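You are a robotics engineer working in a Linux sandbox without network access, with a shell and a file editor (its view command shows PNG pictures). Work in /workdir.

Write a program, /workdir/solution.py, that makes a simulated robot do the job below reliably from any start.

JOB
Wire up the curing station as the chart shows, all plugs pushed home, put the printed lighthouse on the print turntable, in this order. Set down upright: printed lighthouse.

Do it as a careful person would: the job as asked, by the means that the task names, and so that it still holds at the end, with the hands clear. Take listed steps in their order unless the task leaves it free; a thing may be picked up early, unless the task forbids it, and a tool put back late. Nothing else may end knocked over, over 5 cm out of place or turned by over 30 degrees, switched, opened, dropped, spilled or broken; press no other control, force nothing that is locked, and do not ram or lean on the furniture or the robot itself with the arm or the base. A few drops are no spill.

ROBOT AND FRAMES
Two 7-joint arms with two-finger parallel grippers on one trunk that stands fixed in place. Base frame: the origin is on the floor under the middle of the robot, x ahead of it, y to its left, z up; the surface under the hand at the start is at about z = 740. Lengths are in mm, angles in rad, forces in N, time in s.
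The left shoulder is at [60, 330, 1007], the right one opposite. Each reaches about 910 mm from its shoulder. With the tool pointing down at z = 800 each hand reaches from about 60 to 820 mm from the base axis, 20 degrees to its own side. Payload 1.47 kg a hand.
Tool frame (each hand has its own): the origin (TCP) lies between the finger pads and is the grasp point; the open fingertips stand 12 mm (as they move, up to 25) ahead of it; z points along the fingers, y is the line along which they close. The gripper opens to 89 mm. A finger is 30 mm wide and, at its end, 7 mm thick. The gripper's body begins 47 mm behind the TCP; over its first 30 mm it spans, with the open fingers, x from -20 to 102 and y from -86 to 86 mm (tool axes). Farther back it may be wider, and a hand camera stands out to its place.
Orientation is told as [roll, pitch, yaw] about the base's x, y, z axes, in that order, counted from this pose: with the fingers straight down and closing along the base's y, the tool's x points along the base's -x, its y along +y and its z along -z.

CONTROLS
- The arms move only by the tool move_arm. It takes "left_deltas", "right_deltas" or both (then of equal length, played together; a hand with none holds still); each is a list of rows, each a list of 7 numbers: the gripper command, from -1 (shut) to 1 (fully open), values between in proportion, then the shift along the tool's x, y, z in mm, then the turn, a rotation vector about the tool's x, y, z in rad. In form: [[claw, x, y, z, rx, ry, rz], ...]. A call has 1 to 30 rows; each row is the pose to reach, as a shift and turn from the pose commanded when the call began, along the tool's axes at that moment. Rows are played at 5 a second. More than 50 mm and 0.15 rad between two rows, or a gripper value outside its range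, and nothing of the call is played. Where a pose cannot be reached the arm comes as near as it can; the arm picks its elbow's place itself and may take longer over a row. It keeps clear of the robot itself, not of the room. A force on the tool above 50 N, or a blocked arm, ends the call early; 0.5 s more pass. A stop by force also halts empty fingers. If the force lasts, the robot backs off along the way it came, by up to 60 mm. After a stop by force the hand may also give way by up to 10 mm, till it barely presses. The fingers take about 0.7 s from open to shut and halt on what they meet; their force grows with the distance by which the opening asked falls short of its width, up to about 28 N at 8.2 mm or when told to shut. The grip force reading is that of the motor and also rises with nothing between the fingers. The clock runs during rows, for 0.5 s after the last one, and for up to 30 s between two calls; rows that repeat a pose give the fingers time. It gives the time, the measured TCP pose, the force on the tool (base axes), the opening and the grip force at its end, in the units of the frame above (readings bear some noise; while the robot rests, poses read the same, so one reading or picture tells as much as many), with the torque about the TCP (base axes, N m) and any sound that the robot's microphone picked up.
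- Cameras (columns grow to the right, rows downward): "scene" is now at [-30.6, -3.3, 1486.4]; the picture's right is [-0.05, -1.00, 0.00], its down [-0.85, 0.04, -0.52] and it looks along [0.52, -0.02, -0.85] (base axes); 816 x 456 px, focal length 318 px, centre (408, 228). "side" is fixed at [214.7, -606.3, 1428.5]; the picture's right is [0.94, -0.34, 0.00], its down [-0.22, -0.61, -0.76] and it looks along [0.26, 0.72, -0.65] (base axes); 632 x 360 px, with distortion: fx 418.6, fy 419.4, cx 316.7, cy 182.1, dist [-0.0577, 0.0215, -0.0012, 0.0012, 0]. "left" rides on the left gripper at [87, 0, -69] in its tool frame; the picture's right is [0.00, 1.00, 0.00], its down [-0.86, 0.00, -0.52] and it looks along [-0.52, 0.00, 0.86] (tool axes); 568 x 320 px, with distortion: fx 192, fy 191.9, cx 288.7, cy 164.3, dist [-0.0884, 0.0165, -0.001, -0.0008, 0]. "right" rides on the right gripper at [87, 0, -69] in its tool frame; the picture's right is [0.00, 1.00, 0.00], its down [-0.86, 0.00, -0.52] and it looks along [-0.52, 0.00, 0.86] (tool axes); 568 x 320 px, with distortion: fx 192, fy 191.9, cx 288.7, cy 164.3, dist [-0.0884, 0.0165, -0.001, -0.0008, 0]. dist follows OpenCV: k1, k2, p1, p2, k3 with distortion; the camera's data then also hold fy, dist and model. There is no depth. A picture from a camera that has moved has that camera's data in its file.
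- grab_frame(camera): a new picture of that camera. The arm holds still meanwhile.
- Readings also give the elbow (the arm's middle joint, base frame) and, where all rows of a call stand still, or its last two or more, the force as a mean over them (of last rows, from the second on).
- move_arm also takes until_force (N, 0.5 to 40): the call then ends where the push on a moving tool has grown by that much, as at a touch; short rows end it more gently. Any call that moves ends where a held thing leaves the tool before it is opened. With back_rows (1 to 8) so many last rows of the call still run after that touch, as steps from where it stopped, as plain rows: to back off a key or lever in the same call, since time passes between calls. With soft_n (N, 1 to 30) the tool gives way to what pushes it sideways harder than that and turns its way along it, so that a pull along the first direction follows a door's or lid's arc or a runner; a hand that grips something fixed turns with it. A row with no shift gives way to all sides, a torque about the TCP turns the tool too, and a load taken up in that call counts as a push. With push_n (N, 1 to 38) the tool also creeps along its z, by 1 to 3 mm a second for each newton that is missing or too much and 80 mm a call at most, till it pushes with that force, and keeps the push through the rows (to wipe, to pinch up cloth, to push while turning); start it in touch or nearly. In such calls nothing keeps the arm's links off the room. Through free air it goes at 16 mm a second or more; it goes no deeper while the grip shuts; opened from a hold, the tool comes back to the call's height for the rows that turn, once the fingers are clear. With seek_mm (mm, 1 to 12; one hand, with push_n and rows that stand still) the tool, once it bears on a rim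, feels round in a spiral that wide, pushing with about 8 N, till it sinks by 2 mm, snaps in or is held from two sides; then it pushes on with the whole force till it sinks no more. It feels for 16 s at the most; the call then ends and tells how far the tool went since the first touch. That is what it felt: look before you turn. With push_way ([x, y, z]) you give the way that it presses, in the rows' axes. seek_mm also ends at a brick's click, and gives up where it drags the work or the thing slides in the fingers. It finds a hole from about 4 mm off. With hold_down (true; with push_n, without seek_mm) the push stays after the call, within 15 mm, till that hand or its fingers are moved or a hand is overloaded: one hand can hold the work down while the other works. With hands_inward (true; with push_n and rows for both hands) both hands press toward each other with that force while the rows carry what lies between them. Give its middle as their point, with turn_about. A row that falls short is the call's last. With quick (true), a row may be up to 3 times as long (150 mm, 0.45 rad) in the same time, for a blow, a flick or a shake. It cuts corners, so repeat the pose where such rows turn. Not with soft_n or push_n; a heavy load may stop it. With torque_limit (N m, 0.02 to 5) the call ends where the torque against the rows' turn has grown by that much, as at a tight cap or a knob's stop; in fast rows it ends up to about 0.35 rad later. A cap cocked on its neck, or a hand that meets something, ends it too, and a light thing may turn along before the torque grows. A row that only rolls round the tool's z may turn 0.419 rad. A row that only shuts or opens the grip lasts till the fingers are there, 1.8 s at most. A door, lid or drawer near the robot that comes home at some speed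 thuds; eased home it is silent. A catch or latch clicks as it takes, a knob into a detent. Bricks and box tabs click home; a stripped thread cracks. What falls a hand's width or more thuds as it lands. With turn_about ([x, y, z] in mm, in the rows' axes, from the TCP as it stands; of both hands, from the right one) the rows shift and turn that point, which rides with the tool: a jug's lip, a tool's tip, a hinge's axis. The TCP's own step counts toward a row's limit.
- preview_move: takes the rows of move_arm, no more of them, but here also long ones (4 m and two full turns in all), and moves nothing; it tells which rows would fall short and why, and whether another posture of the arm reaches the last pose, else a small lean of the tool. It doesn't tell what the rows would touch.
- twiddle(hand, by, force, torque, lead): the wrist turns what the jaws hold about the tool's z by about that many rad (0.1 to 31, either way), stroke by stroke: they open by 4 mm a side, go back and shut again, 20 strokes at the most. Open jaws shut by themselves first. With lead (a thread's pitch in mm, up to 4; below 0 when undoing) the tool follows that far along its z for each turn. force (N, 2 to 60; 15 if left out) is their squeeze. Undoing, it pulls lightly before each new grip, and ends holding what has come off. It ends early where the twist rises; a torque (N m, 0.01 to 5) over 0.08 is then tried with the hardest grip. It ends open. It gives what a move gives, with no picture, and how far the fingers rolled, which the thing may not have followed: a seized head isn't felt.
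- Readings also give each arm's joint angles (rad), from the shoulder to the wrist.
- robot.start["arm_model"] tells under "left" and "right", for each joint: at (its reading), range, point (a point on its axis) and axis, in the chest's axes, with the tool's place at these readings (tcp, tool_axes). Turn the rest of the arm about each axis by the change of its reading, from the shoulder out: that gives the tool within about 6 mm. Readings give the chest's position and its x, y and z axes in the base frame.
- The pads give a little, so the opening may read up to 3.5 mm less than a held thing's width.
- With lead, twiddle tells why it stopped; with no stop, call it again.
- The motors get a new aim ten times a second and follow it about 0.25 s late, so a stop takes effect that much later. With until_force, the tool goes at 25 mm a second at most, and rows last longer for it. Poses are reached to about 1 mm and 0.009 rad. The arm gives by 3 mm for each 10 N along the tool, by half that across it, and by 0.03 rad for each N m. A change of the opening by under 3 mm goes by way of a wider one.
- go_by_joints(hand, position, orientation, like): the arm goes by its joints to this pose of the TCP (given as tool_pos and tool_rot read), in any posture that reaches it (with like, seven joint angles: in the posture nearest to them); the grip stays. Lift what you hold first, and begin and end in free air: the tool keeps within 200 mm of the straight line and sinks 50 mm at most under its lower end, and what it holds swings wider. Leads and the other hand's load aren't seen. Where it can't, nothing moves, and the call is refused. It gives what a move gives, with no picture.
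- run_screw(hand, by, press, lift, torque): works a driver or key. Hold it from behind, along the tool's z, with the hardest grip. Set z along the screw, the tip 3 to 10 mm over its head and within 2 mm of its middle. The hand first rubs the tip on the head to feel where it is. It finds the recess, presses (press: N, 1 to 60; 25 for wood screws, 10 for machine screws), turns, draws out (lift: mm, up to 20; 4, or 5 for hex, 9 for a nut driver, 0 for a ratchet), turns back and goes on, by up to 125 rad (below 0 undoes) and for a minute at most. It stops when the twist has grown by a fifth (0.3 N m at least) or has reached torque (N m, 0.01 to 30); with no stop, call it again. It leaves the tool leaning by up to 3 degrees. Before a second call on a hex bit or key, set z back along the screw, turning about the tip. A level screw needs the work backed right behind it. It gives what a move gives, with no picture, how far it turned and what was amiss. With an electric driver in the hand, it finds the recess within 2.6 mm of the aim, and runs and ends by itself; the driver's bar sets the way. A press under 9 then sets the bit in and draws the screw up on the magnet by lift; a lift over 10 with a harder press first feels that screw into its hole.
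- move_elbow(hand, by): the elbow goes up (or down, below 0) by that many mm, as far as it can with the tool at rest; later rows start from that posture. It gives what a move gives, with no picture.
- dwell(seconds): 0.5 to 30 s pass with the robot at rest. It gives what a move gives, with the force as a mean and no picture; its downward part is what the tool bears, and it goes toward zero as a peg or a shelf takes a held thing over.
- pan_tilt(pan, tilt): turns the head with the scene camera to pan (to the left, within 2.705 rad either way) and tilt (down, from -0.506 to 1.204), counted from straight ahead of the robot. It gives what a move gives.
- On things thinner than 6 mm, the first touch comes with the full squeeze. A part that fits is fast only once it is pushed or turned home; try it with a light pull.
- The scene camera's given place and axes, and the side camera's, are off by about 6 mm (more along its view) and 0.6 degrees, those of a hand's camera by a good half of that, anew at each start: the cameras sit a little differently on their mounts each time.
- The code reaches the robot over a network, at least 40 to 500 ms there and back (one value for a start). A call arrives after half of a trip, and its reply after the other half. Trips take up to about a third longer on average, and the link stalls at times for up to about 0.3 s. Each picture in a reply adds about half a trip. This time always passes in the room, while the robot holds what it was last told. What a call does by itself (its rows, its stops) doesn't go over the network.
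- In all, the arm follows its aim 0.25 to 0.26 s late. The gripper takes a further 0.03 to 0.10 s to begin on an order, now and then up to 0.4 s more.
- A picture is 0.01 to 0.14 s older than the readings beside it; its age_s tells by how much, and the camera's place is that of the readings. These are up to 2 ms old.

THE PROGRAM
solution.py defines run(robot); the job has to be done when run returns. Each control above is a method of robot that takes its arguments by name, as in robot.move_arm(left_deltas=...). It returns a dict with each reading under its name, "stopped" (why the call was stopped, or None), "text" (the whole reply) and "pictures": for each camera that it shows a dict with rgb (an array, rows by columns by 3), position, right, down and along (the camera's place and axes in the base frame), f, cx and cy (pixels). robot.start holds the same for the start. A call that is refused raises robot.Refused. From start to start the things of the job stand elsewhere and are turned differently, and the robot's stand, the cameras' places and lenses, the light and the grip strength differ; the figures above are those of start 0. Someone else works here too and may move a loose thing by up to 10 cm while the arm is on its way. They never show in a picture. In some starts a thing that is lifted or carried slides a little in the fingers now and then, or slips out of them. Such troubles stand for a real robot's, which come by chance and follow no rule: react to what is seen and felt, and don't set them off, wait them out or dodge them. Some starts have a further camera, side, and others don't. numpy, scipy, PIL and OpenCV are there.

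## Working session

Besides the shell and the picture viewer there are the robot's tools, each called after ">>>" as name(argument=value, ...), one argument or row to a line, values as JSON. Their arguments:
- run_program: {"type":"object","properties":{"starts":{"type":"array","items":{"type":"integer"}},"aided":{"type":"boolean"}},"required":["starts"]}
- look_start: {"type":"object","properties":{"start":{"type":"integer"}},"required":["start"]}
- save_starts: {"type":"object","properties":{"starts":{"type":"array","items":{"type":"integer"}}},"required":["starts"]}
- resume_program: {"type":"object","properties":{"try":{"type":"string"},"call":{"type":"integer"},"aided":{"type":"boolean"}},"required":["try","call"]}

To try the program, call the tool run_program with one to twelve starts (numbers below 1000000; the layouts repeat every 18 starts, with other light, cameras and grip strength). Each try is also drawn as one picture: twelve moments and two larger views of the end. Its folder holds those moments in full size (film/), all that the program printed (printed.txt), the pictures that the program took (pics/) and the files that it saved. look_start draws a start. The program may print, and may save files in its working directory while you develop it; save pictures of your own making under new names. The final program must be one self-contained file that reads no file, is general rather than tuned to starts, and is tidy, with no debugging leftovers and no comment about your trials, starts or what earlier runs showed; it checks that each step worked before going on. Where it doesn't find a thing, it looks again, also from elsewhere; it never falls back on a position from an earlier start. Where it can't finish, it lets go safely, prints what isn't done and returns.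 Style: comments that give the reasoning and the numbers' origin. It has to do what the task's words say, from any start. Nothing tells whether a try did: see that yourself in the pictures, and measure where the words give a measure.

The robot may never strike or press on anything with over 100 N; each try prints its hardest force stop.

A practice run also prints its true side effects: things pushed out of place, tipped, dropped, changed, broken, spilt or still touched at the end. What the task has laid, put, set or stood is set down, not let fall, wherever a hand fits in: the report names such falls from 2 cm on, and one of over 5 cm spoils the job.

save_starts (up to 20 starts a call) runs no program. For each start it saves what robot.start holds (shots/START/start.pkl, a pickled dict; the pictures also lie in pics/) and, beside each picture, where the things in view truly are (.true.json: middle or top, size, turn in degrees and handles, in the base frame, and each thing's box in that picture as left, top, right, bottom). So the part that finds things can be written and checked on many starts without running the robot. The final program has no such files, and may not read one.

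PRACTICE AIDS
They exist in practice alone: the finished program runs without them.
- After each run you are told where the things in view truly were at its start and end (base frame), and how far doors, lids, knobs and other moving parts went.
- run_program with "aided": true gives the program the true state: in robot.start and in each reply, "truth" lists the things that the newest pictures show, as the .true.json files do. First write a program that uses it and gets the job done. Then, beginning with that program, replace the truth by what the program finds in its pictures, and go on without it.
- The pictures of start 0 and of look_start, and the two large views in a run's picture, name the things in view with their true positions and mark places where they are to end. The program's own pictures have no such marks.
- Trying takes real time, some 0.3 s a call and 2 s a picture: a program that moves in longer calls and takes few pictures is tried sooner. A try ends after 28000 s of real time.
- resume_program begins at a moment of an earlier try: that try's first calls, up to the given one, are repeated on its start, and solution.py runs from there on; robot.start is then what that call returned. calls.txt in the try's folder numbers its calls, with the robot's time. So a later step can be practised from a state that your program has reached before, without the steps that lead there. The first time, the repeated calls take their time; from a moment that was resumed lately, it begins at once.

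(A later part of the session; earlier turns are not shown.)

```bash
cd /workdir && cat src/j_tower.py src/e_bench.py
```

```text
class Lighthouse:
    TURNTABLE = np.array([42.5, -170.0, 76.0])      # the middle of its plate
    GALLERY = 41.0                                  # height of the grip: the widest part, 26 mm
    OPENING = 48.0
    ASIDE = 360.0                                   # no lead gets farther left than this
    # Views of the bench, left part first: hand, TCP x and y.
    VANTAGES = (('left', -175, 280), ('left', -175, 40), ('right', -175, -220), ('left', -230, 380),
                ('left', -100, 300), ('right', -230, -40), ('right', -100, -300))

    def __init__(self, arms):
        self.arms = arms

    def in_the_way(self, views):
        """Whether it is where a lead or a hand could sweep it over."""
        tower = find_tower(views)
        return tower is not None and tower.place[1] < self.ASIDE

    def find(self):
        """Looks along the bench; returns the lighthouse's frame and the view that shows it."""
        for hand, x, y in self.VANTAGES:
            self.arms.make_ready(hand)
            self.arms.move_alone(hand, grip_frame([x, y, 185.0]))
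            view = self.arms.look(hand)
            tower = find_tower([view])
            dbg_truth(self.arms, 'lighthouse')  #dbg
            if tower is not None:
                return tower, view
        raise Trouble('the lighthouse is not in sight')

    def bare_spot(self, view, x, y):
        """The place near x, y with the most room around it."""
        points = bench_level(0.0)
        score = np.minimum(room_on_bench([view]), 60.0) - np.linalg.norm((points - [x, y, 0.0]) * [0.15, 0.8, 0], axis=2)
        return points[np.unravel_index(score.argmax(), score.shape)]

    def grips(self, hand, base, lean):
        """Grips round the gallery of a lighthouse that stands at base, the easiest first."""
        ahead = np.angle(flat(base) - self.arms.shoulders[hand]) if lean > 0.2 else 0.0
        grips = [grip_frame(base + (self.GALLERY + 4.0) * UP, ahead + SIDE[hand] * turn, lean) for turn in (0, 0.5, -0.5, 1.0)]
        return [grip for grip in grips if clears_station(grip)]

    def plan(self, tower, goal):
        """Hand, grip and grip at the goal; a leaning hand reaches farther."""
        for lean in (LEAN, 0.3, 0.5, 0.65):
            for hand in sorted(HANDS, key=lambda hand: self.arms.stretch(hand, tower.place)):
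                if max(self.arms.stretch(hand, tower.place), self.arms.stretch(hand, goal)) > 730 + 247 * np.sin(lean):
                    continue
                for grip, end in itertools.product(self.grips(hand, tower.place, lean)[:2], self.grips(hand, goal, lean)[:2]):
                    way = [raised(grip, 90.0), grip, raised(grip, 90.0), raised(end, 30.0), raised(end, -12.0)]
                    if self.arms.reaches(self.arms.alone(hand, way)):
                        return hand, grip, end
        return None

    def carry(self, tower, hand, grip, end):
        """Takes the standing lighthouse and sets it down by touch."""
        arms = self.arms
        held = grip.relate(tower)
        arms.opening[hand] = self.OPENING
        arms.move_alone(hand, at_height(grip, TRAVEL_Z), raised(grip, 55.0))
        for _ in range(2):      # from above, and again with the fingers round it
            view = arms.look(hand)
            now = fit_shape([view], 'purple', TOWER, tower, (0, 10, 10, 0, 0, 0), (12.0, 4.0))
            dbg('   tower', now, round(likeness([view], 'purple', TOWER, now), 2))  #dbg
            if likeness([view], 'purple', TOWER, now) < 0.6 or norm(now.place - tower.place) > 15.0:
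                raise Trouble('the lighthouse is no longer where it was')
            grip, tower = Frame(grip.place + now.place - tower.place, grip.axes), now
            if arms.move(hand, at_height(grip, arms.grip(hand).place[2]), grip, step=5.0, until_force=3.0):
                raise Trouble('the fingers met something beside the lighthouse')
        arms.set_fingers(hand, 0.0)
        if not 17.0 < arms.gap(hand) < 31.0:
            raise Trouble('the fingers did not close on the lighthouse')
        # It goes just over the plugs, and rises only before the boxes: a fall is then a short one.
        low = grip.place[2] + 22.0
        way = [at_height(grip, low), at_height(end, low)]
        if end.place[0] > 0:
            front = [at_height(Frame([min(frame.place[0], -150.0), *frame.place[1:]], frame.axes), low + 15.0) for frame in way]
            way = [way[0], *front, at_height(front[1], end.place[2] + 20.0), raised(end, 20.0)]
        arms.move(hand, *way, step=18.0)
        dbg_truth(self.arms, 'lighthouse', hand); arms.look(hand); dbg_truth(self.arms, 'lighthouse', hand)  #dbg
        if not arms.move(hand, raised(end, 8.0), raised(end, -8.0), step=2.0, until_force=2.5):
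            raise Trouble('the lighthouse met nothing to stand on')
        arms.set_fingers(hand, self.OPENING)
        here = arms.grip(hand)
        arms.move(hand, raised(here, 55.0), step=15.0)
        view = arms.look(hand)
        goal = Frame([*end.carry(held).place[:2], end.carry(held).place[2]], UPRIGHT)
        now = fit_shape([view], 'purple', TOWER, goal, (0, 10, 10, 0, 0, 0))
        dbg('   tower set', now, round(likeness([view], 'purple', TOWER, now), 2)); dbg_truth(self.arms, 'lighthouse')  #dbg
        if likeness([view], 'purple', TOWER, now) < 0.62 or norm(now.place - goal.place) > 14.0:
            raise Trouble('the lighthouse does not stand where it was set down')

    def let_go(self):
        for hand in HANDS:
            here = self.arms.grip(hand)
            try:
                if self.arms.opening[hand] == 0.0 and self.arms.gap(hand) > 10.0:
                    self.arms.move(hand, at_height(here, self.GALLERY - 5.0), step=4.0, until_force=2.5)
                if here.place[2] < TRAVEL_Z + 20:
                    self.arms.set_fingers(hand, self.OPENING)
                    self.arms.move(hand, raised(self.arms.grip(hand), 55.0), step=15.0)
            except Trouble as trouble:
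                print(f'While letting go: {trouble}.')

    def bring(self, onto_turntable):
        """Stands the lighthouse on the turntable, or else aside, where no lead can sweep it over."""
        for _ in range(8):
            try:
                tower, view = self.find()
                if tower.rise < 1.0:
                    raise Trouble('the lighthouse lies on its side')
                if not onto_turntable and tower.place[1] > self.ASIDE:
                    return
                goal = self.TURNTABLE if onto_turntable else self.bare_spot(view, -200.0, self.ASIDE + 28.0)
                plan = self.plan(tower, goal)
                if plan:
                    return self.carry(tower, *plan)
                # Neither arm reaches both places, so it changes hands by way of the bench.
                plan = self.plan(tower, self.bare_spot(view, -260.0, 0.0))
                if plan:
                    self.carry(tower, *plan)
            except Trouble as trouble:
                print(f'Trying anew: {trouble}.')
                self.let_go()
        raise Trouble('the lighthouse could not be moved')


def run(robot):
    arms = Arms(robot)
    try:
        wiring, lighthouse = Wiring(arms, get_bearings(arms)), Lighthouse(arms)
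        wiring.run(lighthouse)
        lighthouse.bring(onto_turntable=True)
        arms.move_both({hand: arms.rise(hand) + [arms.parked(hand)] for hand in HANDS})
        print('Done.')
    except Trouble as trouble:
        print(f'Giving up: {trouble}.')
# ---------------------------------------------------------------- what lies on the bench
CELL, BENCH_EDGE = 2.0, -322.0
BENCH_XS, BENCH_YS = np.arange(-380.0, 0.0, CELL), np.arange(-440.0, 440.0, CELL)


def bench_level(z):
    return grid(z * UP, AHEAD, BENCH_XS, LEFT, BENCH_YS)


def agreed(views, colours, points, without=None):
    """For each colour, how well all views that see the points agree that it is there.

    A plug's frame given as without is left out.
    """
    shares, hidden = [], []
    for view in views:
        pixels = view.project(points)
        blank = np.zeros(view.rgb.shape[:2], np.float32)
        for part in PLUG.parts if without is not None else ():
            view.paint(blank, without.outer(part), 1.0)
        shares.append([view.at_pixels(view.colour(name), pixels) for name in colours])
        hidden.append([view.at_pixels(np.maximum(view.hidden(name), blank), pixels, 1.0) for name in colours])
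    shares, hidden = np.array(shares), np.array(hidden)
    return np.minimum(np.maximum(shares, hidden).min(0), (shares * (1 - hidden)).max(0))


def blobs(layers, heights, blur, count):
    """The middles of the thickest patches in maps of one colour at several heights."""
    # One view alone cannot tell the height, so the lowest is preferred.
    scores = np.array([cv2.GaussianBlur(layer, None, blur / CELL) - 0.003 * z for layer, z in zip(layers, heights)])
    best = scores.max(0)
    rows, columns = np.nonzero((best == ndimage.maximum_filter(best, 11)) & (best > 0.2))
    peaks = sorted(zip(rows, columns), key=lambda cell: -best[cell])[:count]
    return [np.array([BENCH_XS[row], BENCH_YS[column], heights[scores[:, row, column].argmax()]])
            for row, column in peaks]


def plug_near(views, colour, place):
    """The plug that best explains a blob, and its likeness."""
    yaws = np.radians(np.arange(-180.0, 180.0, 20.0))
    rough = np.array([likeness(views, colour, PLUG, level_frame(*place, yaw)) for yaw in yaws])
    if rough.max() < 0.3:
        return None, 0.0
    # The body looks the same from both ends; after the fit the strain relief tells them apart.
    fits = [fit_shape(views, colour, PLUG, level_frame(*place, yaws[rough.argmax()] + turn), (6, 6, 3, 0, 0.1, 0.3))
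            for turn in (0.0, np.pi)]
    return max(((fit, likeness(views, colour, PLUG, fit)) for fit in fits), key=lambda pair: pair[1])


def seat(y, out=0.0):
    """The frame of a plug that is this far out of home; at home its body is 1 mm off the front."""
    return Frame([-PLUG_HALF_LENGTH - 1.0 - out, y, PIN_Z])


def room_on_bench(views):
    """For each cell of the bench, the distance to the nearest thing that is not plain grey."""
    points = bench_level(3.0)
    taken = []
    for view in views:
        odd = (np.ptp(view.balanced, axis=2) > 0.17) | (view.balanced.max(2) < 0.3)
        taken.append(view.at_points(odd.astype(np.float32), points, 1.0) > 0.3)
    return CELL * ndimage.distance_transform_edt(~np.all(taken, 0))


def find_tower(views):
    """The lighthouse's frame, standing or lying, or None."""
    heights = (15.0, 28.0)
    layers = [agreed(views, ['purple'], bench_level(z))[0] for z in heights]
    fits = []
    for x, y, _ in blobs(layers, heights, 7.0, 2):
        fits.append(fit_shape(views, 'purple', TOWER, Frame([x, y, 0.0], UPRIGHT), (0, 15, 15, 0, 0, 0), (14, 8, 4)))
        if likeness(views, 'purple', TOWER, fits[-1]) > 0.78:
            break
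        # Lying, it rests on the rims of its base and its gallery.
        lying = [level_frame(x, y, 14.5, yaw).nudged([-24.0, 0, 1.5, 0, 0.07, 0]) for yaw in np.arange(0, 6.2, 0.52)]
        lying.sort(key=lambda frame: -likeness(views, 'purple', TOWER, frame))
        fits += [fit_shape(views, 'purple', TOWER, frame, (12, 12, 0, 0, 0, 0.3), (10, 4)) for frame in lying[:3]]
    scores = [likeness(views, 'purple', TOWER, fit) for fit in fits]
    dbg('   tower', [(fit, round(score, 2)) for fit, score in zip(fits, scores)])  #dbg
    return fits[np.argmax(scores)] if max(scores, default=0.0) > 0.62 else None
```

```bash
cd /workdir && cat src/i_job.py
```

```text
# ---------------------------------------------------------------- the job
HOVER = 55.0                # over the grip: the camera then has 1.3 px to the mm on the plug
# TCP x, y (to the hand's own side), z, yaw (outward) and lean of the views of the sockets.
CALIBRATION_POSES = ((-150, 150, 140, -0.4, 0.5), (-70, 120, 98, 0.35, 0.1),
                     (-110, -20, 160, -0.2, 0.0), (-90, 60, 98, 0.0, 0.35))
# From the first pose both hand cameras together see the bench from its edge to the sockets.
SURVEY_POSES = ((-200, 120, 175, 0.0, 0.0), (-235, 200, 210, 0.0, 0.0), (-140, 160, 150, 0.0, 0.0))


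def mirrored(hand, x, y, z, yaw, lean):
    return grip_frame([x, SIDE[hand] * y, z], SIDE[hand] * yaw, lean)


def get_bearings(arms):
    """Finds the station for each arm and returns the two sockets of each lead, left one first."""
    for pan, tilt in ((0.0, 0.95), (0.0, 0.75), (0.3, 0.9), (-0.3, 0.9)):
        try:
            arms.move_both({hand: arms.rise(hand) + [arms.parked(hand)] for hand in HANDS})
            arms.robot.pan_tilt(pan=pan, tilt=tilt)
            scene = View(arms.robot.grab_frame(camera='scene')['pictures']['scene'])
            station = find_station(scene)
            rows = read_chart(scene)
            views = {hand: [] for hand in HANDS}
            for hand in HANDS:
                arms.station[hand] = station
                arms.make_ready(hand)
                for pose in CALIBRATION_POSES:
                    arms.move_alone(hand, mirrored(hand, *pose))
                    views[hand].append(arms.look(hand))
                    if len(views[hand]) == 1:
                        arms.station[hand] = shift_station(views[hand][0], station)
                station, arms.mount[hand] = calibrate(views[hand], arms.station[hand])
                arms.station[hand] = station
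                arms.move(hand, mirrored(hand, -175, 260, 175, 0.0, 0.0))
                dbg(hand, station, arms.mount[hand].round(3))  #dbg
            devices = ring_colours(views['left'] + views['right'])
            return {colour: sorted((port, devices[colour]), reverse=True) for colour, port in zip(rows, PORT_Y)}
        except Trouble as trouble:
            print(f'Looking again: {trouble}.')
    raise Trouble('the station and its chart could not be made out')


# How a move is made: the plug as it lies, the hand, and whether that takes it with the pin towards the camera.
Step = namedtuple('Step', 'cost move plug hand backwards grasp')


def frame_of(plug):
    """A planned plug's frame: on the bench, or just before its socket."""
    if plug.seated:
        return seat(plug.place.imag, Wiring.PIN_DEPTH + 28.0)
    return level_frame(plug.place.real, plug.place.imag, PLUG_HALF_WIDTH, plug.yaw)


def lean_for(plug):
    return lean_at(plug.place.imag) if plug.seated else LEAN


class Wiring:
    ROUNDS = 36             # a dozen moves, and room for new tries at each
    PIN_DEPTH = PIN_TIP - PLUG_HALF_LENGTH - 1.0
    LOW, HIGH = 62.0, 200.0     # a carried plug: just over the seated ones, and with its whole cable in the air
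    TOP = 500.0             # a lifted plug: the other one then dangles over everything
    SPAN = 280.0            # from plug to plug; beyond that the cable begins to pull
    TENSION = 4.0           # N; a lead that slides freely needs far less

    def __init__(self, arms, sockets):
        self.arms, self.sockets = arms, sockets
        self.colours = {y: colour for colour, ys in sockets.items() for y in ys}
        self.filled, self.pushed_again = set(), set()       # sockets
        self.tries = []         # the steps that have been begun
        self.shifts = Counter()     # how often each lead has been moved without being plugged in

    def missing(self):
        return [f'the {colour} lead\'s {"timer" if y in PORT_Y else "device"} end'
                for y, colour in self.colours.items() if y not in self.filled]

    def run(self, lighthouse):
        looks = 0
        for _ in range(self.ROUNDS):
            try:
                survey = self.survey(SURVEY_POSES[looks % len(SURVEY_POSES)])
                if not self.missing():
                    if self.check_seats():
                        return
                elif lighthouse.in_the_way(survey.views):
                    lighthouse.bring(onto_turntable=False)
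                elif len(survey.courses) < len(LEADS) and looks < len(SURVEY_POSES) - 1:
                    looks += 1          # a plug is hidden; if it is from everywhere, the others may uncover it
                else:
                    looks += 1
                    planner = Planner(survey, self.arms.shoulders, self.shifts)
                    step = self.choose(survey, planner)
                    looks = 0
                    self.take_step(step, survey, planner)
            except Trouble as trouble:
                print(f'Trying anew: {trouble}.')
                self.let_go()
        raise Trouble('the wiring does not come right')

    def survey(self, pose):
        arms = self.arms
        for hand in sorted(HANDS, key=lambda hand: SIDE[hand] * arms.grip(hand).place[1]):
            arms.make_ready(hand)                       # shut fingers hide the least
            arms.move(hand, mirrored(hand, *pose))      # first the hand that is nearer the other's side
        if max(map(arms.gap, HANDS)) > 2.0:
            raise Trouble('a lead hangs in the fingers')
        survey = Survey([arms.look(hand) for hand in HANDS], self.sockets)
        dbg_survey(self.arms, survey)  #dbg
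        self.filled = survey.filled
        return survey

    # ------------------------------------------------------------ which plug next
    def choose(self, survey, planner):
        """The first step of the best plan that an arm can make."""
        arms, barred = self.arms, set()

        @functools.lru_cache(None)
        def surroundings(colour, end):
            return Surroundings(survey.views, colour, survey.plugs[colour][end])

        @functools.lru_cache(None)
        def takings(colour, end, lean):
            """The ways of taking a plug: cost, hand, backwards, grasp."""
            plug, found = survey.plugs[colour][end], []
            # A plug that still lies where it was reached for is better taken in another way, or later.
            failed = [(old.hand, old.backwards) for old in self.tries
                      if old.move.colour == colour and norm(old.plug.place - plug.place) < 25.0]
            for backwards in (False, True):
                grasp = surroundings(colour, end).grasp(lean, backwards)
                for hand in HANDS:
                    cost = grasp.cost + inward(hand, grasp.grip.yaw) + 4.0 * backwards
                    found.append((cost + len(failed) + 2.0 * failed.count((hand, backwards)), hand, backwards, grasp))
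            dbg('   option', colour, end, lean, 'grasp', round(found[0][3].cost, 2), 'tries', failed)  #dbg
            return found

        def best_step(move):
            plug, goal = survey.plugs[move.colour][move.end], frame_of(move.goal)
            steps = []
            for cost, hand, backwards, grasp in takings(move.colour, move.end, lean_for(move.goal)):
                stretch = arms.stretch(hand, [plug.place, goal.place]).max()
                cost += inward(hand, wrap(move.goal.yaw + np.pi * backwards))
                if (backwards and move.goal.seated or (hand, backwards, move) in barred
                        or (hand, backwards, move.colour, move.end) in barred):
                    cost = np.inf
                steps.append(Step(cost + stretch / 5000 + 6.0 * ramp(stretch, 700, 900), move, plug, hand, backwards, grasp))
            return min(steps, key=lambda step: step.cost)

        for _ in range(12):
            moves = planner.plan(lambda move: best_step(move).cost)
            if not moves:
                break
            step = best_step(moves[0])
            grip = step.grasp.grip
            way = [at_height(grip, TRAVEL_Z), step.grasp.entry, grip]
            goal = seat(step.move.goal.place.imag, -3.0) if step.move.goal.seated else frame_of(step.move.goal)
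            onward = [grip_for(frame, grip.relate(step.plug)) for frame in self.flight(survey, step.move, step.plug) + [goal]]
            if clears_station(onward[-2]) and arms.reaches(arms.alone(step.hand, way + onward)):
                return step
            whole = not arms.reaches(arms.alone(step.hand, way))
            barred.add((step.hand, step.backwards, *(step.move[:2] if whole else [step.move])))
        raise Trouble('no plug can be taken as things are seen from here')

    def flight(self, survey, move, start):
        """The frames through which a plug is carried, up to just before or over its goal.

        Raised and drawn back, it peels its cable off the bench and lets it down anew, on top of all
        else.  But a cable that stays under another would lift that, so then the plug is kept low.
        """
        other, goal = flat(survey.plugs[move.colour][1 - move.end].place), frame_of(move.goal)
        covered = survey.covered_at(move.colour)
        peeled = bool(move.landing) or not covered.size

        def aloft(frame, other):
            z = self.HIGH if peeled else self.LOW
            back = min(0.35 * z * peeled, max(frame.place[0] + 240.0, 0.0))
            frame = level_frame(frame.place[0] - back, frame.place[1], z, frame.yaw)
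            room = np.sqrt(max(self.SPAN ** 2 - abs(flat(frame.place) - other) ** 2, 0.0))
            return at_height(frame, np.clip(room, self.LOW, z))

        def dangling(place, z):
            """Nose up, for a longer reach; the cable then comes down about 40 mm behind the plug."""
            return Frame([np.clip(place.real + 40.0, -280.0, -55.0), place.imag, z], euler(0.0, -0.4 * ramp(z, 200.0, 400.0), 0.0))

        frames = [aloft(start, other)]
        if move.landing:
            # Pulled up from where it lies under others, a cable slides through without dragging them along.
            over = flat(along(survey.courses[move.colour], covered)).mean() if covered.size else other
            # The other plug touches down 35 mm ahead and topples the way that the cable is then laid.
            course = foretold(move.end, move.goal, move.landing).course[::2 * move.end - 1]
            other, pin = course[1], course[1] + 1.4 * (course[0] - course[2])
            frames += [dangling(over, 300.0), dangling(over, self.TOP), dangling(pin, self.TOP),
                       dangling(pin, 425.0), dangling(course[8], 340.0), dangling(course[15], 250.0)]
        # Turning near the boxes would swing the hand against them.
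        last = shifted(goal, -20.0 * AHEAD) if move.goal.seated else goal
        return frames + [aloft(last, other)] + ([raised(last, 20.0), goal] if move.goal.seated else [raised(goal, 22.0)])

    # ------------------------------------------------------------ one plug
    def take_step(self, step, survey, planner):
        arms, move, hand = self.arms, step.move, step.hand
        dbg_step(step, planner, survey)  #dbg
        self.tries.append(step)
        self.shifts[move.colour] += not move.goal.seated
        plug, views = self.sight_plug(step, survey)
        grasp = Surroundings(views, move.colour, plug).grasp(lean_for(move.goal), step.backwards)
        if not np.isfinite(grasp.cost):
            raise Trouble(f'the {move.colour} plug lies too near the boxes')
        dbg('   grasp', round(grasp.cost, 2), grasp.opening, plug.relate(grasp.entry), 'covered', grasp.covered)  #dbg
        held = self.pick_plug(hand, move.colour, plug, grasp)
        flight = [grip_for(frame, held) for frame in self.flight(survey, move, plug)]
        if arms.move(hand, *flight, step=25.0, until_force=self.TENSION):
            print(f'The {move.colour} lead is caught.')
            self.lay_down(hand, grasp.grip)
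        elif not move.goal.seated:
            self.lay_down(hand, grip_for(frame_of(move.goal), held))
        elif not self.plug_in(hand, held, move.goal.place.imag):
            self.lay_down(hand, grip_for(frame_of(planner.spot_instead(move)), held))

    def sight_plug(self, step, survey):
        """Brings the hand over the plug; returns the plug's frame as seen from near, and the views."""
        arms, hand, colour = self.arms, step.hand, step.move.colour
        arms.opening[hand] = PLUG_OPENING
        hover = raised(step.grasp.grip, HOVER)
        arms.move_alone(hand, at_height(hover, TRAVEL_Z), hover)
        near = [arms.look(hand)]
        plug = fit_shape(near, colour, PLUG, step.plug, (6, 6, 0, 0, 0, 0.2), (9.0, 3.5))
        if likeness(near, colour, PLUG, plug) < 0.66 or norm(plug.place - step.plug.place) > 9.0:
            raise Trouble(f'the {colour} plug is no longer where it was')

        def lies_flat():
            return plug.place[2] < PLUG_HALF_WIDTH + 1.3 and abs(plug.rise) < 0.06

        plug = fit_shape(survey.views + near, colour, PLUG, plug, (3, 3, 3, 0, 0.1, 0.1), (3.5,))
        dbg('   3 views', plug); dbg_truth(self.arms, colour)  #dbg
        if not lies_flat():
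            # It may rest on a cable; a second near view, from the side, tells its height and tilt.
            sides = [raised(shifted(hover, way * 70.0 * hover.axes[:, 1]), 10.0) for way in (-1, 1)]
            for side in sorted(sides, key=lambda frame: frame.place[0] + 0.3 * arms.stretch(hand, frame.place)):
                if clears_station(side) and arms.reaches({hand: [side]}):
                    arms.move(hand, side)
                    near.append(arms.look(hand))
                    arms.move(hand, hover)
                    plug = fit_shape(near, colour, PLUG, plug, (3, 3, 3, 0, 0.1, 0.1), (3.5,))
                    dbg('   2 near views', plug)  #dbg
                    break
        if lies_flat():
            flat = level_frame(*plug.place[:2], PLUG_HALF_WIDTH, plug.yaw)
            plug = fit_shape(near, colour, PLUG, flat, (3, 3, 0, 0, 0, 0.1), (3.5,))
        return plug, survey.views + near

    def pick_plug(self, hand, colour, plug, grasp):
        """Takes the plug off the bench and returns its frame in the grip."""
        arms, grip = self.arms, grasp.grip
        arms.opening[hand] = grasp.opening
        arms.move(hand, at_height(grasp.entry, arms.grip(hand).place[2]), raised(grasp.entry, 24.0), step=15.0)
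        if arms.move(hand, grasp.entry, step=4.0, until_force=4.0):
            if arms.grip(hand).place[2] > grasp.entry.place[2] + 5.0:
                raise Trouble(f'the fingers met something over the {colour} plug')
            # They stand on a cable; a little higher they let it lie and still reach the plug.
            grip = at_height(grip, arms.grip(hand).place[2] + 1.0)
            arms.move(hand, at_height(grasp.entry, grip.place[2]), step=4.0)
        if norm((grip.place - grasp.entry.place)[:2]) > 3.0:
            arms.move(hand, grip, step=4.0, until_force=6.0)

        # The plug may have been nudged on the way, so the last word is that of a new picture.
        for corrections in range(3):
            view, here = arms.look(hand), arms.grip(hand)
            now = fit_shape([view], colour, PLUG, plug, (6, 4, 0, 0, 0, 0.2))
            wanted = at_height(now.carry(plug.relate(grip)), here.place[2])
            miss = here.relate(wanted)
            dbg('   before closing', now, round(likeness([view], colour, PLUG, now), 2), 'miss', miss)  #dbg
            if likeness([view], colour, PLUG, now) < 0.6 or abs(miss.place[1]) > 7.0 or abs(miss.yaw) > 0.5:
                raise Trouble(f'the {colour} plug is not between the fingers')
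            if abs(miss.place[0]) < 2.5:
                break
            if corrections == 2:
                raise Trouble(f'the {colour} plug gives way before the fingers')
            arms.move(hand, wanted, step=4.0, until_force=6.0)
        # The body is 14 mm wide.  A first closing to just that finds a stray cable without crushing it.
        for opening in (13.0, 0.0):
            arms.set_fingers(hand, opening)
            if not 12.5 < arms.gap(hand) < 14.8:
                raise Trouble(f'the fingers did not close on the {colour} plug alone')

        # Closing centres the plug and turns it into line; its place along the fingers stays.
        here = arms.grip(hand)
        held = here.relate(now)
        held = Frame(held.place * [1, 0, 1], euler(0.0, -held.rise, np.pi * (held.axes[0, 0] < 0)))
        way = [raised(here, 4.0)]
        if grasp.covered:       # the nose is drawn out from under the cable before it is lifted
            way.append(shifted(way[0], -35.0 * heading(here.yaw)))
        arms.move(hand, *way, raised(way[-1], 20.0), step=12.0)
        return held

    def plug_in(self, hand, held, y):
        """Pushes the plug that is held before its socket home; False if it is still in the hand."""
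        arms, colour = self.arms, self.colours[y]
        if arms.gap(hand) < 11.0:
            raise Trouble(f'the {colour} plug slipped out of the fingers')
        view, here = arms.look(hand), arms.grip(hand)
        now = fit_shape([view], colour, PLUG, here.carry(held), (4, 0.5, 0, 0, 0, 0))
        dbg('   in hand', held, 'slip', here.carry(held).relate(now), round(likeness([view], colour, PLUG, now), 2)); dbg_truth(self.arms, colour, hand)  #dbg
        if likeness([view], colour, PLUG, now) < 0.6 or norm(here.carry(held).place - now.place) > 5.0:
            print(f'The {colour} plug has shifted in the fingers.')
            return False
        held = here.relate(now)

        def out():
            """How far the plug is out of home, if it has kept its place in the fingers."""
            return seat(y).place[0] - arms.grip(hand).outer(held.place)[0]

        arms.heard = ''
        if not arms.move(hand, grip_for(seat(y, self.PIN_DEPTH + 5.0), held), step=5.0, until_force=8.0):
            # Firm enough for the catch, but a pin that meets the rim does not shift the plug in the grip.
            arms.move(hand, grip_for(seat(y, self.PIN_DEPTH + 2.0), held), grip_for(seat(y, -9.0), held),
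                      step=2.0, until_force=15.0)
            if 'snap' not in arms.heard:
                dbg('   SEEK from', round(out(), 1))  #dbg
                arms.press(hand, 2.0)
                arms.seek(hand)
            self.press_home(hand)
        snapped, left_out = 'snap' in arms.heard, out()
        dbg('   home', snapped, 'depth', round(left_out, 1))  #dbg
        if not snapped and left_out > 4.0:
            print(f'The {colour} plug did not go in.')
            arms.move(hand, shifted(arms.grip(hand), -45.0 * AHEAD), step=8.0)
            return False
        self.release(hand, PLUG_OPENING)
        if not snapped or left_out > 2.5:
            self.push_again(y)
        return True

    def press_home(self, hand):
        """The catch has 2 mm of play.  A light push is left, or the hand would spring ahead as it opens."""
        self.arms.press(hand, 9.0)
        self.arms.press(hand, 3.0)

    def release(self, hand, opening):
        self.arms.set_fingers(hand, opening)
        self.arms.move(hand, raised(self.arms.grip(hand), 45.0), step=20.0)

    def drop_off(self, hand):
        """Lets go on the bench.  The cable turns a freed plug, which then jams between narrow fingers."""
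        arms, low = self.arms, self.arms.grip(hand)
        for opening in (45.0, 70.0):
            self.release(hand, opening)
            arms.set_fingers(hand, 9.0)
            if arms.gap(hand) < 11.0:
                return
            arms.move(hand, low, step=5.0, until_force=3.0)
        self.release(hand, 70.0)

    def lay_down(self, hand, grip):
        arms = self.arms
        here = arms.grip(hand)
        if norm((here.place - grip.place)[:2]) > 10.0:
            z = max(here.place[2], grip.place[2] + self.LOW)
            arms.move(hand, at_height(here, z), at_height(grip, z), raised(grip, 22.0), step=20.0)
        arms.move(hand, raised(grip, -3.0), step=4.0, until_force=3.0)
        self.drop_off(hand)

    def let_go(self):
        """After a setback: lays a plug that is still held on the bench and lifts the hands."""
        arms = self.arms
        for hand in HANDS:
            here = arms.grip(hand)
            try:
                if arms.opening[hand] == 0.0 and arms.gap(hand) > 2.0 and here.place[2] > 45.0:
                    clear = shifted(here, min(-90.0 - here.place[0], 0.0) * AHEAD)
                    arms.move(hand, clear, step=10.0)
                    arms.move(hand, at_height(clear, tip_drop(here.rise) + DEEP), step=5.0, until_force=3.0)
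                    self.drop_off(hand)
                elif here.place[2] < 45.0 and here.place[0] < -50.0:
                    self.drop_off(hand)
                elif here.place[2] < 85.0:
                    self.release(hand, PLUG_OPENING)
            except Trouble as trouble:
                print(f'While letting go: {trouble}.')

    # ------------------------------------------------------------ are they home?
    def view_of_socket(self, y):
        arms = self.arms
        hand = min(HANDS, key=lambda hand: arms.stretch(hand, ring_at(y)))
        arms.make_ready(hand)
        arms.move_alone(hand, *(grip_frame([-50.0, y, z], 0.0, LEAN) for z in (TRAVEL_Z, 105.0)))
        return hand, arms.look(hand)

    def standing_out(self, view, y):
        """How far the view shows a plug out of home."""
        colour = self.colours[y]
        plug = fit_shape([view], colour, PLUG, seat(y), (4, 1, 0, 0, 0, 0.05))
        dbg('   seat', colour, y, 'out', round(seat(y).place[0] - plug.place[0], 2), plug, round(likeness([view], colour, PLUG, plug), 2))  #dbg
        if likeness([view], colour, PLUG, plug) < 0.5:
            raise Trouble(f'the {colour} plug is not in its socket')
        return seat(y).place[0] - plug.place[0]

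    def push_again(self, y):
        arms, colour = self.arms, self.colours[y]
        hand, view = self.view_of_socket(y)
        grip = plug_grip(seat(y, min(self.standing_out(view, y), 6.0) + 1.0), lean_at(y))
        print(f'Pushing the {colour} plug home again.')
        arms.opening[hand] = PLUG_OPENING
        arms.move(hand, at_height(grip, arms.grip(hand).place[2]), raised(grip, 26.0), step=20.0)
        if arms.move(hand, grip, step=4.0, until_force=4.0):
            raise Trouble(f'the fingers met something beside the {colour} plug')
        arms.set_fingers(hand, 0.0)
        arms.move(hand, shifted(grip, 20.0 * AHEAD), step=2.0, until_force=20.0)
        self.press_home(hand)
        self.release(hand, PLUG_OPENING)
        self.pushed_again.add(y)

    def check_seats(self):
        """Looks at every plug from near, since a pull on a cable can draw one out; True if all were home."""
        doubtful = []
        for ys in np.reshape(sorted(self.colours, reverse=True), (-1, 2)):
            _, view = self.view_of_socket(ys.mean())
            dbg_truth(self.arms)  #dbg
            # A small gap that a firm push has not taken away is an error of the picture.
            doubtful += [y for y in ys if self.standing_out(view, y) > (3.5 if y in self.pushed_again else 1.7)]
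        for y in doubtful:
            self.push_again(y)
        return not doubtful
```

```bash
cd /workdir && cat src/b_view.py src/c_station.py src/d_shapes.py
```

```text
# ---------------------------------------------------------------- pictures
class View:
    """One picture with its camera, told in the station's frame."""

    def __init__(self, picture, station=Frame(), mount=np.zeros(6)):
        self.rgb = picture['rgb']
        u, _, v = np.linalg.svd(np.array([picture['right'], picture['down'], picture['along']]).T)
        self.given = Frame(picture['position'], u @ v)
        self.focal = np.array([picture['f'], picture.get('fy', picture['f'])], float)
        self.centre = np.array([picture['cx'], picture['cy']], float)
        self.dist = np.array(picture.get('dist', np.zeros(5)), float)
        self._maps = {}
        self.place_in(station, mount)

    def place_in(self, station, mount=np.zeros(6)):
        """The mount (shift, rotation vector) corrects the camera's given pose."""
        self.camera = station.relate(self.given.nudged(mount))

    def project(self, points):
        """Pixels of points; those behind or far beside the camera fall off the picture."""
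        local = self.camera.inner(points)
        depth = np.maximum(local[..., 2], 1e-3)
        x, y = np.clip(local[..., 0] / depth, -3, 3), np.clip(local[..., 1] / depth, -3, 3)
        k1, k2, p1, p2, k3 = self.dist
        r2 = x * x + y * y
        gain = 1 + r2 * (k1 + r2 * (k2 + r2 * k3))
        bent = np.stack([x * gain + 2 * p1 * x * y + p2 * (r2 + 2 * x * x),
                         y * gain + 2 * p2 * x * y + p1 * (r2 + 2 * y * y)], -1)
        return bent * self.focal + self.centre

    def scale_at(self, point):
        """Pixels per mm."""
        return self.focal[0] / max(self.camera.inner(point)[2], 20.0)

    def at_pixels(self, image, pixels, outside=0.0, how=cv2.INTER_LINEAR):
        flat = pixels.reshape(-1, pixels.shape[-2], 2).astype(np.float32)
        values = cv2.remap(image, flat, None, how, borderMode=cv2.BORDER_CONSTANT, borderValue=(outside,) * 3)
        return values.reshape(pixels.shape[:-1] + image.shape[2:])

    def at_points(self, image, points, outside=0.0, how=cv2.INTER_LINEAR):
        return self.at_pixels(image, self.project(points), outside, how)

    @property
    def balanced(self):
        """The picture scaled so that its grey parts (bench, boxes, wall) are about (1, 1, 1)."""
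        if 'balanced' not in self._maps:
            rgb = self.rgb.astype(np.float32)
            pixels = rgb[::3, ::3].reshape(-1, 3)
            pixels = pixels[pixels.max(1) > 0.5 * np.percentile(pixels.max(1), 80)]
            white = np.median(pixels, 0)
            for spread in (0.2, 0.08):
                scaled = pixels / white
                white = np.median(pixels[np.ptp(scaled, axis=1) < spread * scaled.max(1)], 0)
            self._maps['balanced'] = rgb / white
        return self._maps['balanced']

    def colour(self, name):
        """How much of each pixel has this colour: about 1 on a lit plug, 0 on grey and black."""
        if name not in self._maps:
            hue, full, gate = COLOURS[name]
            r, g, b = np.moveaxis(self.balanced, -1, 0)
            along = ((r - (g + b) / 2) + 0.866j * (g - b)) * np.exp(-1j * np.radians(hue))
            # Faint pixels have a noisy hue, so the gate has a little room of its own there.
            excess = np.abs(along.imag) - np.tan(np.radians(gate)) * along.real - 0.02
            share = np.maximum(along.real, 0) / full * np.clip(1 - excess / 0.04, 0, 1)
            self._maps[name] = share.astype(np.float32)
        return self._maps[name]

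    def hidden(self, name):
        """1 where a thing of this colour would not show.

        That is behind the black fingers or another colour, and before a device's coloured ring.
        """
        if ('hidden', name) not in self._maps:
            others = np.max([self.colour(other) for other in COLOURS if other != name], 0)
            cover = (others > 0.3) | ((self.balanced.max(2) < 0.3) & (self.colour(name) < 0.1))
            cover = (ndimage.binary_dilation(cover, np.ones((3, 3))) & (self.colour(name) < 0.5)).astype(np.float32)
            for y in DEVICE_Y:
                self.paint(cover, ring_at(y) + turned_part((0.0, RING_RADIUS + 1.5)), 1.0)
            self._maps['hidden', name] = cover
        return self._maps['hidden', name]

    def paint(self, image, points, value):
        """Fills the outline of the points' hull, and one more pixel around it."""
        if self.camera.inner(points)[:, 2].min() > 20.0:
            outline = cv2.convexHull(np.round(self.project(points)).astype(np.int32))
            cv2.fillConvexPoly(image, outline, value)
            cv2.polylines(image, [outline], True, value, 2)


def grid(origin, row_axis, rows, column_axis, columns):
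    """Points origin + row * row_axis + column * column_axis, as an array of rows by columns."""
    return (np.asarray(origin, float) + np.asarray(rows)[:, None, None] * np.asarray(row_axis)
            + np.asarray(columns)[None, :, None] * np.asarray(column_axis))


def peak_of(scores):
    """Row, column (to a fraction of a cell) and height of the highest score."""
    row, column = np.unravel_index(np.argmax(scores), scores.shape)
    place = [float(row), float(column)]
    for axis, (index, line) in enumerate(((row, scores[:, column]), (column, scores[row]))):
        if 0 < index < len(line) - 1:
            before, here, after = line[index - 1:index + 2]
            place[axis] += 0.5 * (before - after) / min(before - 2 * here + after, -1e-9)
    return place[0], place[1], float(scores[row, column])


# ---------------------------------------------------------------- the station and its chart
def ring_at(y):
    return np.array([0.0, y, RING_Z])


def find_station(view):
    """The station's frame, roughly, from its four coloured socket rings in a scene picture."""
    step = 3.0
    view.place_in(Frame())
    xs, ys = np.arange(350.0, 900.0, step), np.arange(-750.0, 750.0, step)
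    points = grid((BENCH_Z + RING_Z) * UP, AHEAD, xs, LEFT, ys)
    spots = []
    for name in LEADS:
        top = view.at_points(view.colour(name), points)
        spots.append(cv2.GaussianBlur(top, None, 1.5) - 2 * cv2.GaussianBlur(top, None, 7.0))
    spots = ndimage.maximum_filter(np.array(spots), (1, 3, 3))
    best = (0.0, None)
    for yaw in np.radians(np.arange(-12.0, 12.5, 0.5)):
        slots = np.array([np.roll(spots, (round(y * np.sin(yaw) / step), round(-y * np.cos(yaw) / step)), (1, 2))
                          for y in DEVICE_Y]).clip(0, 0.6)
        # Each slot holds a ring and each colour fills a slot; the weakest of them counts most.
        both = np.concatenate([slots.max(0), slots.max(1)])
        row, column, score = peak_of(cv2.GaussianBlur(both.min(0) + 0.2 * both.mean(0), None, 1.0))
        if score > best[0]:
            best = (score, level_frame(xs[0] + step * row, ys[0] + step * column, BENCH_Z, yaw))
    if best[0] < 0.2:
        raise Trouble('the station is not in sight')
    view.place_in(best[1])
    return best[1]


def read_chart(view):
    """The leads' colours in the order of the chart's rows, which is that of ports 1 to 4."""
    step = 2.0
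    # The chart leans behind the boxes; on an upright plane near it each lead is a long level bar.
    points = grid(150.0 * AHEAD, UP, np.arange(310.0, -10.0, -step), LEFT, np.arange(-330.0, 330.0, step))
    rows = {}
    for name in LEADS:
        drawn = ndimage.maximum_filter(view.at_points(view.colour(name), points), (5, 1))
        bar = ndimage.percentile_filter(drawn, 10, (1, 45))
        row, _, strength = peak_of(cv2.GaussianBlur(bar, None, 2.0))
        if strength < 0.2:
            raise Trouble(f'the chart\'s {name} row is not in sight')
        rows[name] = row * step
    if np.diff(sorted(rows.values())).min() < 20.0:
        raise Trouble('the chart\'s rows cannot be told apart')
    return sorted(LEADS, key=rows.get)


def ring_match(view, depth, low_y, high_y, reach):
    """Likeness to a socket (dark hole, mid-tone ring, white face) over the plane x = depth."""
    step, half = 0.5, 29
    radius = np.hypot(*np.mgrid[-half:half + 1, -half:half + 1]) * step
    pattern = np.clip(radius - HOLE_RADIUS + 0.5, 0, 1) + np.clip(radius - RING_RADIUS + 0.5, 0, 1)
    margin = reach + half * step
    zs, ys = RING_Z + np.arange(-margin, margin + step, step), np.arange(low_y - margin, high_y + margin + step, step)
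    front = view.at_points(view.balanced.min(2), grid(depth * AHEAD, UP, zs, LEFT, ys), how=cv2.INTER_CUBIC)
    return cv2.matchTemplate(front, pattern.astype(np.float32), cv2.TM_CCOEFF_NORMED), zs[half:-half], ys[half:-half]


def shift_station(view, station):
    """The rough station moved so that its eight sockets fall on the rings in a hand's picture."""
    view.place_in(station)
    shifts = np.arange(-36.0, 37.0)
    best = (0.0, None)
    for depth in shifts[::6]:
        scores, _, ys = ring_match(view, depth, min(SOCKET_Y) + shifts[0], max(SOCKET_Y) + shifts[-1], 12.0)
        line = ndimage.maximum_filter1d(np.maximum(scores.max(0) - 0.6, 0), 9)
        total = ndimage.gaussian_filter1d(sum(np.interp(shifts + y, ys, line) for y in SOCKET_Y), 2)
        if total.max() > best[0]:
            best = (total.max(), station.carry(Frame([depth, shifts[total.argmax()], 0.0])))
    if best[0] < 1.0:
        raise Trouble('the sockets are not in sight')
    return best[1]


def rings_seen(view, reach=14.0):
    """Where on the plane of the fronts each socket shows that is clear in the picture."""
    found = {}
    for y in SOCKET_Y:
        scores, zs, ys = ring_match(view, 0.0, y, y, reach)
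        row, column, score = peak_of(scores)
        if score > 0.88:
            found[y] = np.array([0.0, np.interp(column, range(len(ys)), ys), np.interp(row, range(len(zs)), zs)])
    return found


def calibrate(views, station):
    """The station's frame and the camera's mount that agree with all sightings by one hand.

    A hand camera's given pose is some mm off.  Views with the hand turned and leaned differently
    tell that error from the station's place.  Each arm gets its own frame, which takes up the
    errors of that arm.
    """
    sightings = []
    for view in views:
        view.place_in(station)
        found = rings_seen(view)
        if found:
            sightings.append((view, [ring_at(y) for y in found], view.project(list(found.values()))))
    if sum(len(rings) for _, rings, _ in sightings) < 12:
        raise Trouble('too few sockets were seen')
    spread = np.array([4.0] * 3 + [0.007] * 3)      # the stated mounting error, mm and rad

    def misses(x):
        for view in views:
            view.place_in(level_frame(*x[:4]), x[4:] * spread)
        parts = [(view.project(rings) - pixels).ravel() for view, rings, pixels in sightings]
        return np.concatenate(parts + [0.15 * x[4:]])

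    start = np.concatenate([station.place, [station.yaw], np.zeros(6)])
    best = least_squares(misses, start, x_scale='jac', loss='soft_l1', f_scale=0.3).x
    if np.median(np.abs(misses(best))) > 0.4:       # px; a right match leaves about 0.1
        raise Trouble('the sightings of the sockets disagree')
    return level_frame(*best[:4]), best[4:] * spread


def ring_colours(views):
    """Which device socket belongs to each lead: its ring has the lead's colour."""
    angles = np.linspace(0, 2 * np.pi, 16, endpoint=False)[:, None]
    points = np.array([ring_at(y) + 7.5 * (np.cos(angles) * UP + np.sin(angles) * LEFT) for y in DEVICE_Y])
    devices = {}
    for name in LEADS:
        shares = np.max([np.median(v.at_points(v.colour(name), points), 1) for v in views], 0)
        if shares.max() < 0.4:
            raise Trouble(f'no device has a {name} socket')
        devices[name] = DEVICE_Y[int(shares.argmax())]
    return devices


# ---------------------------------------------------------------- shapes fitted to pictures
def rounded_box(half, radius):
    """Points whose hull is a box with rounded edges."""
    ways = [way for way in itertools.product((0, 1), repeat=3) if any(way)]
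    corner = np.array([np.array(half) - radius + radius * np.array(way) / norm(way) for way in ways])
    return np.concatenate([corner * signs for signs in itertools.product((-1, 1), repeat=3)])


def turned_part(*profile):
    """Points whose hull is a solid of revolution about x, from pairs of x and radius."""
    angles = np.linspace(0, 2 * np.pi, 14, endpoint=False)
    return np.array([[x, radius * np.cos(a), radius * np.sin(a)] for x, radius in profile for a in angles])


class Shape:
    """Convex parts in a thing's own frame.  A tail is drawn, but its surroundings are not judged."""

    def __init__(self, parts, tail=()):
        self.parts, self.drawn = list(parts), list(parts) + list(tail)


# A plug's frame: origin in the middle of its body, x towards the pin.  Behind the body come the
# tapered strain relief and the cable.  The grey pin does not show against the bench.
PLUG_HALF_LENGTH, PLUG_HALF_WIDTH, PIN_TIP = 13.0, 7.0, 24.0
PLUG = Shape([rounded_box((PLUG_HALF_LENGTH, PLUG_HALF_WIDTH, PLUG_HALF_WIDTH), 2.0),
              turned_part((-13.0, 4.0), (-24.0, 2.5))], [turned_part((-24.0, 1.8), (-40.0, 1.8))])


# The lighthouse's frame: origin under its base, x up its axis.  Base, tower, gallery and roof.
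TOWER = Shape([turned_part((0.0, 16.0), (6.0, 16.0)), turned_part((6.0, 12.0), (36.0, 9.5)),
               turned_part((35.0, 10.0), (39.0, 13.0), (43.0, 13.0)), turned_part((50.0, 9.0), (60.0, 0.5))])
UPRIGHT = euler(0.0, -np.pi / 2, 0.0)


def depth_inside(view, parts, frame, pixels):
    """How many px each pixel lies inside the outline of the parts (below 0: outside)."""
    depths = []
    for part in parts:
        corners = view.project(frame.outer(part))
        corners = corners[cv2.convexHull(corners.astype(np.float32), returnPoints=False).ravel()]
        edges = np.roll(corners, -1, 0) - corners
        normals = edges[:, ::-1] * (-1, 1) / np.maximum(np.linalg.norm(edges, axis=1), 1e-9)[:, None]
        depths.append((pixels @ normals.T - (corners * normals).sum(1)).min(1))
    return np.max(depths, 0)


class Patch:
    """The pixels of a view on and around a thing, without those where it may be hidden."""

    def __init__(self, view, colour, shape, frame, margin):
        self.view, self.shape = view, shape
        self.scale = view.scale_at(frame.place)
        reach = margin * self.scale + 1.0
        corners = view.project(frame.outer(np.concatenate(shape.parts)))
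        size = np.array(view.rgb.shape[1::-1])
        low = np.clip(corners.min(0) - reach, 0, size).astype(int)
        high = np.clip(corners.max(0) + reach + 1, 0, size).astype(int)
        pixels = np.mgrid[low[0]:high[0], low[1]:high[1]].reshape(2, -1).T
        pixels = pixels[view.hidden(colour)[pixels[:, 1], pixels[:, 0]] == 0]
        self.pixels = pixels[depth_inside(view, shape.parts, frame, pixels) > -reach]
        rows, columns = self.pixels[:, 1], self.pixels[:, 0]
        amount = view.colour(colour)[rows, columns]
        purity = amount / np.maximum(view.balanced[rows, columns].max(1), 0.15)
        lit, pure = np.percentile([amount, purity], 92, axis=1) if len(amount) else (1.0, 1.0)
        # Side faces have about 0.6 of the lit faces' colour; in deep shade only its purity is left.
        self.seen = np.maximum(amount / (0.65 * np.clip(lit, 0.5, 1.1)), (purity / max(pure, 0.8) - 0.5) / 0.35).clip(0, 1)
        self.area = cv2.contourArea(cv2.convexHull(corners.astype(np.float32)))

    def drawn(self, frame):
        depth = depth_inside(self.view, self.shape.drawn, frame, self.pixels)
        return 0.5 + 0.5 * np.tanh((depth + 0.2) / 1.1)     # the lens blurs edges by about 1 px


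def likeness(views, colour, shape, frame):
    """Near 1 where the shape is filled with the colour and has none around it in the worst view."""
    scores = []
    for view in views:
        patch = Patch(view, colour, shape, frame, 4.0)
        drawn = patch.drawn(frame)
        if drawn.sum() > 0.3 * patch.area > 0:
            inside, outside = np.maximum(drawn - 0.5, 0), np.maximum(0.2 - drawn, 0)
            scores.append(inside @ patch.seen / (inside.sum() + 1e-9) - 0.7 * outside @ patch.seen / (outside.sum() + 1e-9))
    return float(min(scores, default=0.0))


def fit_shape(views, colour, shape, start, spread, margins=(6.0, 3.5)):
    """The frame near start whose outline fits the views best.

    spread tells how far it may shift (mm) and turn (rad) along its own axes; 0 holds it.
    """
    free = np.diag(np.array(spread, float))[np.array(spread) > 0]
    found = np.zeros(len(free))
    for margin in margins:
        patches = [Patch(view, colour, shape, start.nudged(found @ free), margin) for view in views]

        def misses(x):
            trial = start.nudged(x @ free)
            return np.concatenate([patch.drawn(trial) - patch.seen for patch in patches] + [0.7 * x])

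        # An offset keeps the solver's steps and its first trust region from shrinking near zero.
        found = least_squares(lambda x: misses(x - 1.0), found + 1.0, diff_step=0.01, xtol=2e-3, ftol=1e-3,
                              max_nfev=20).x - 1.0
    return start.nudged(found @ free)
```

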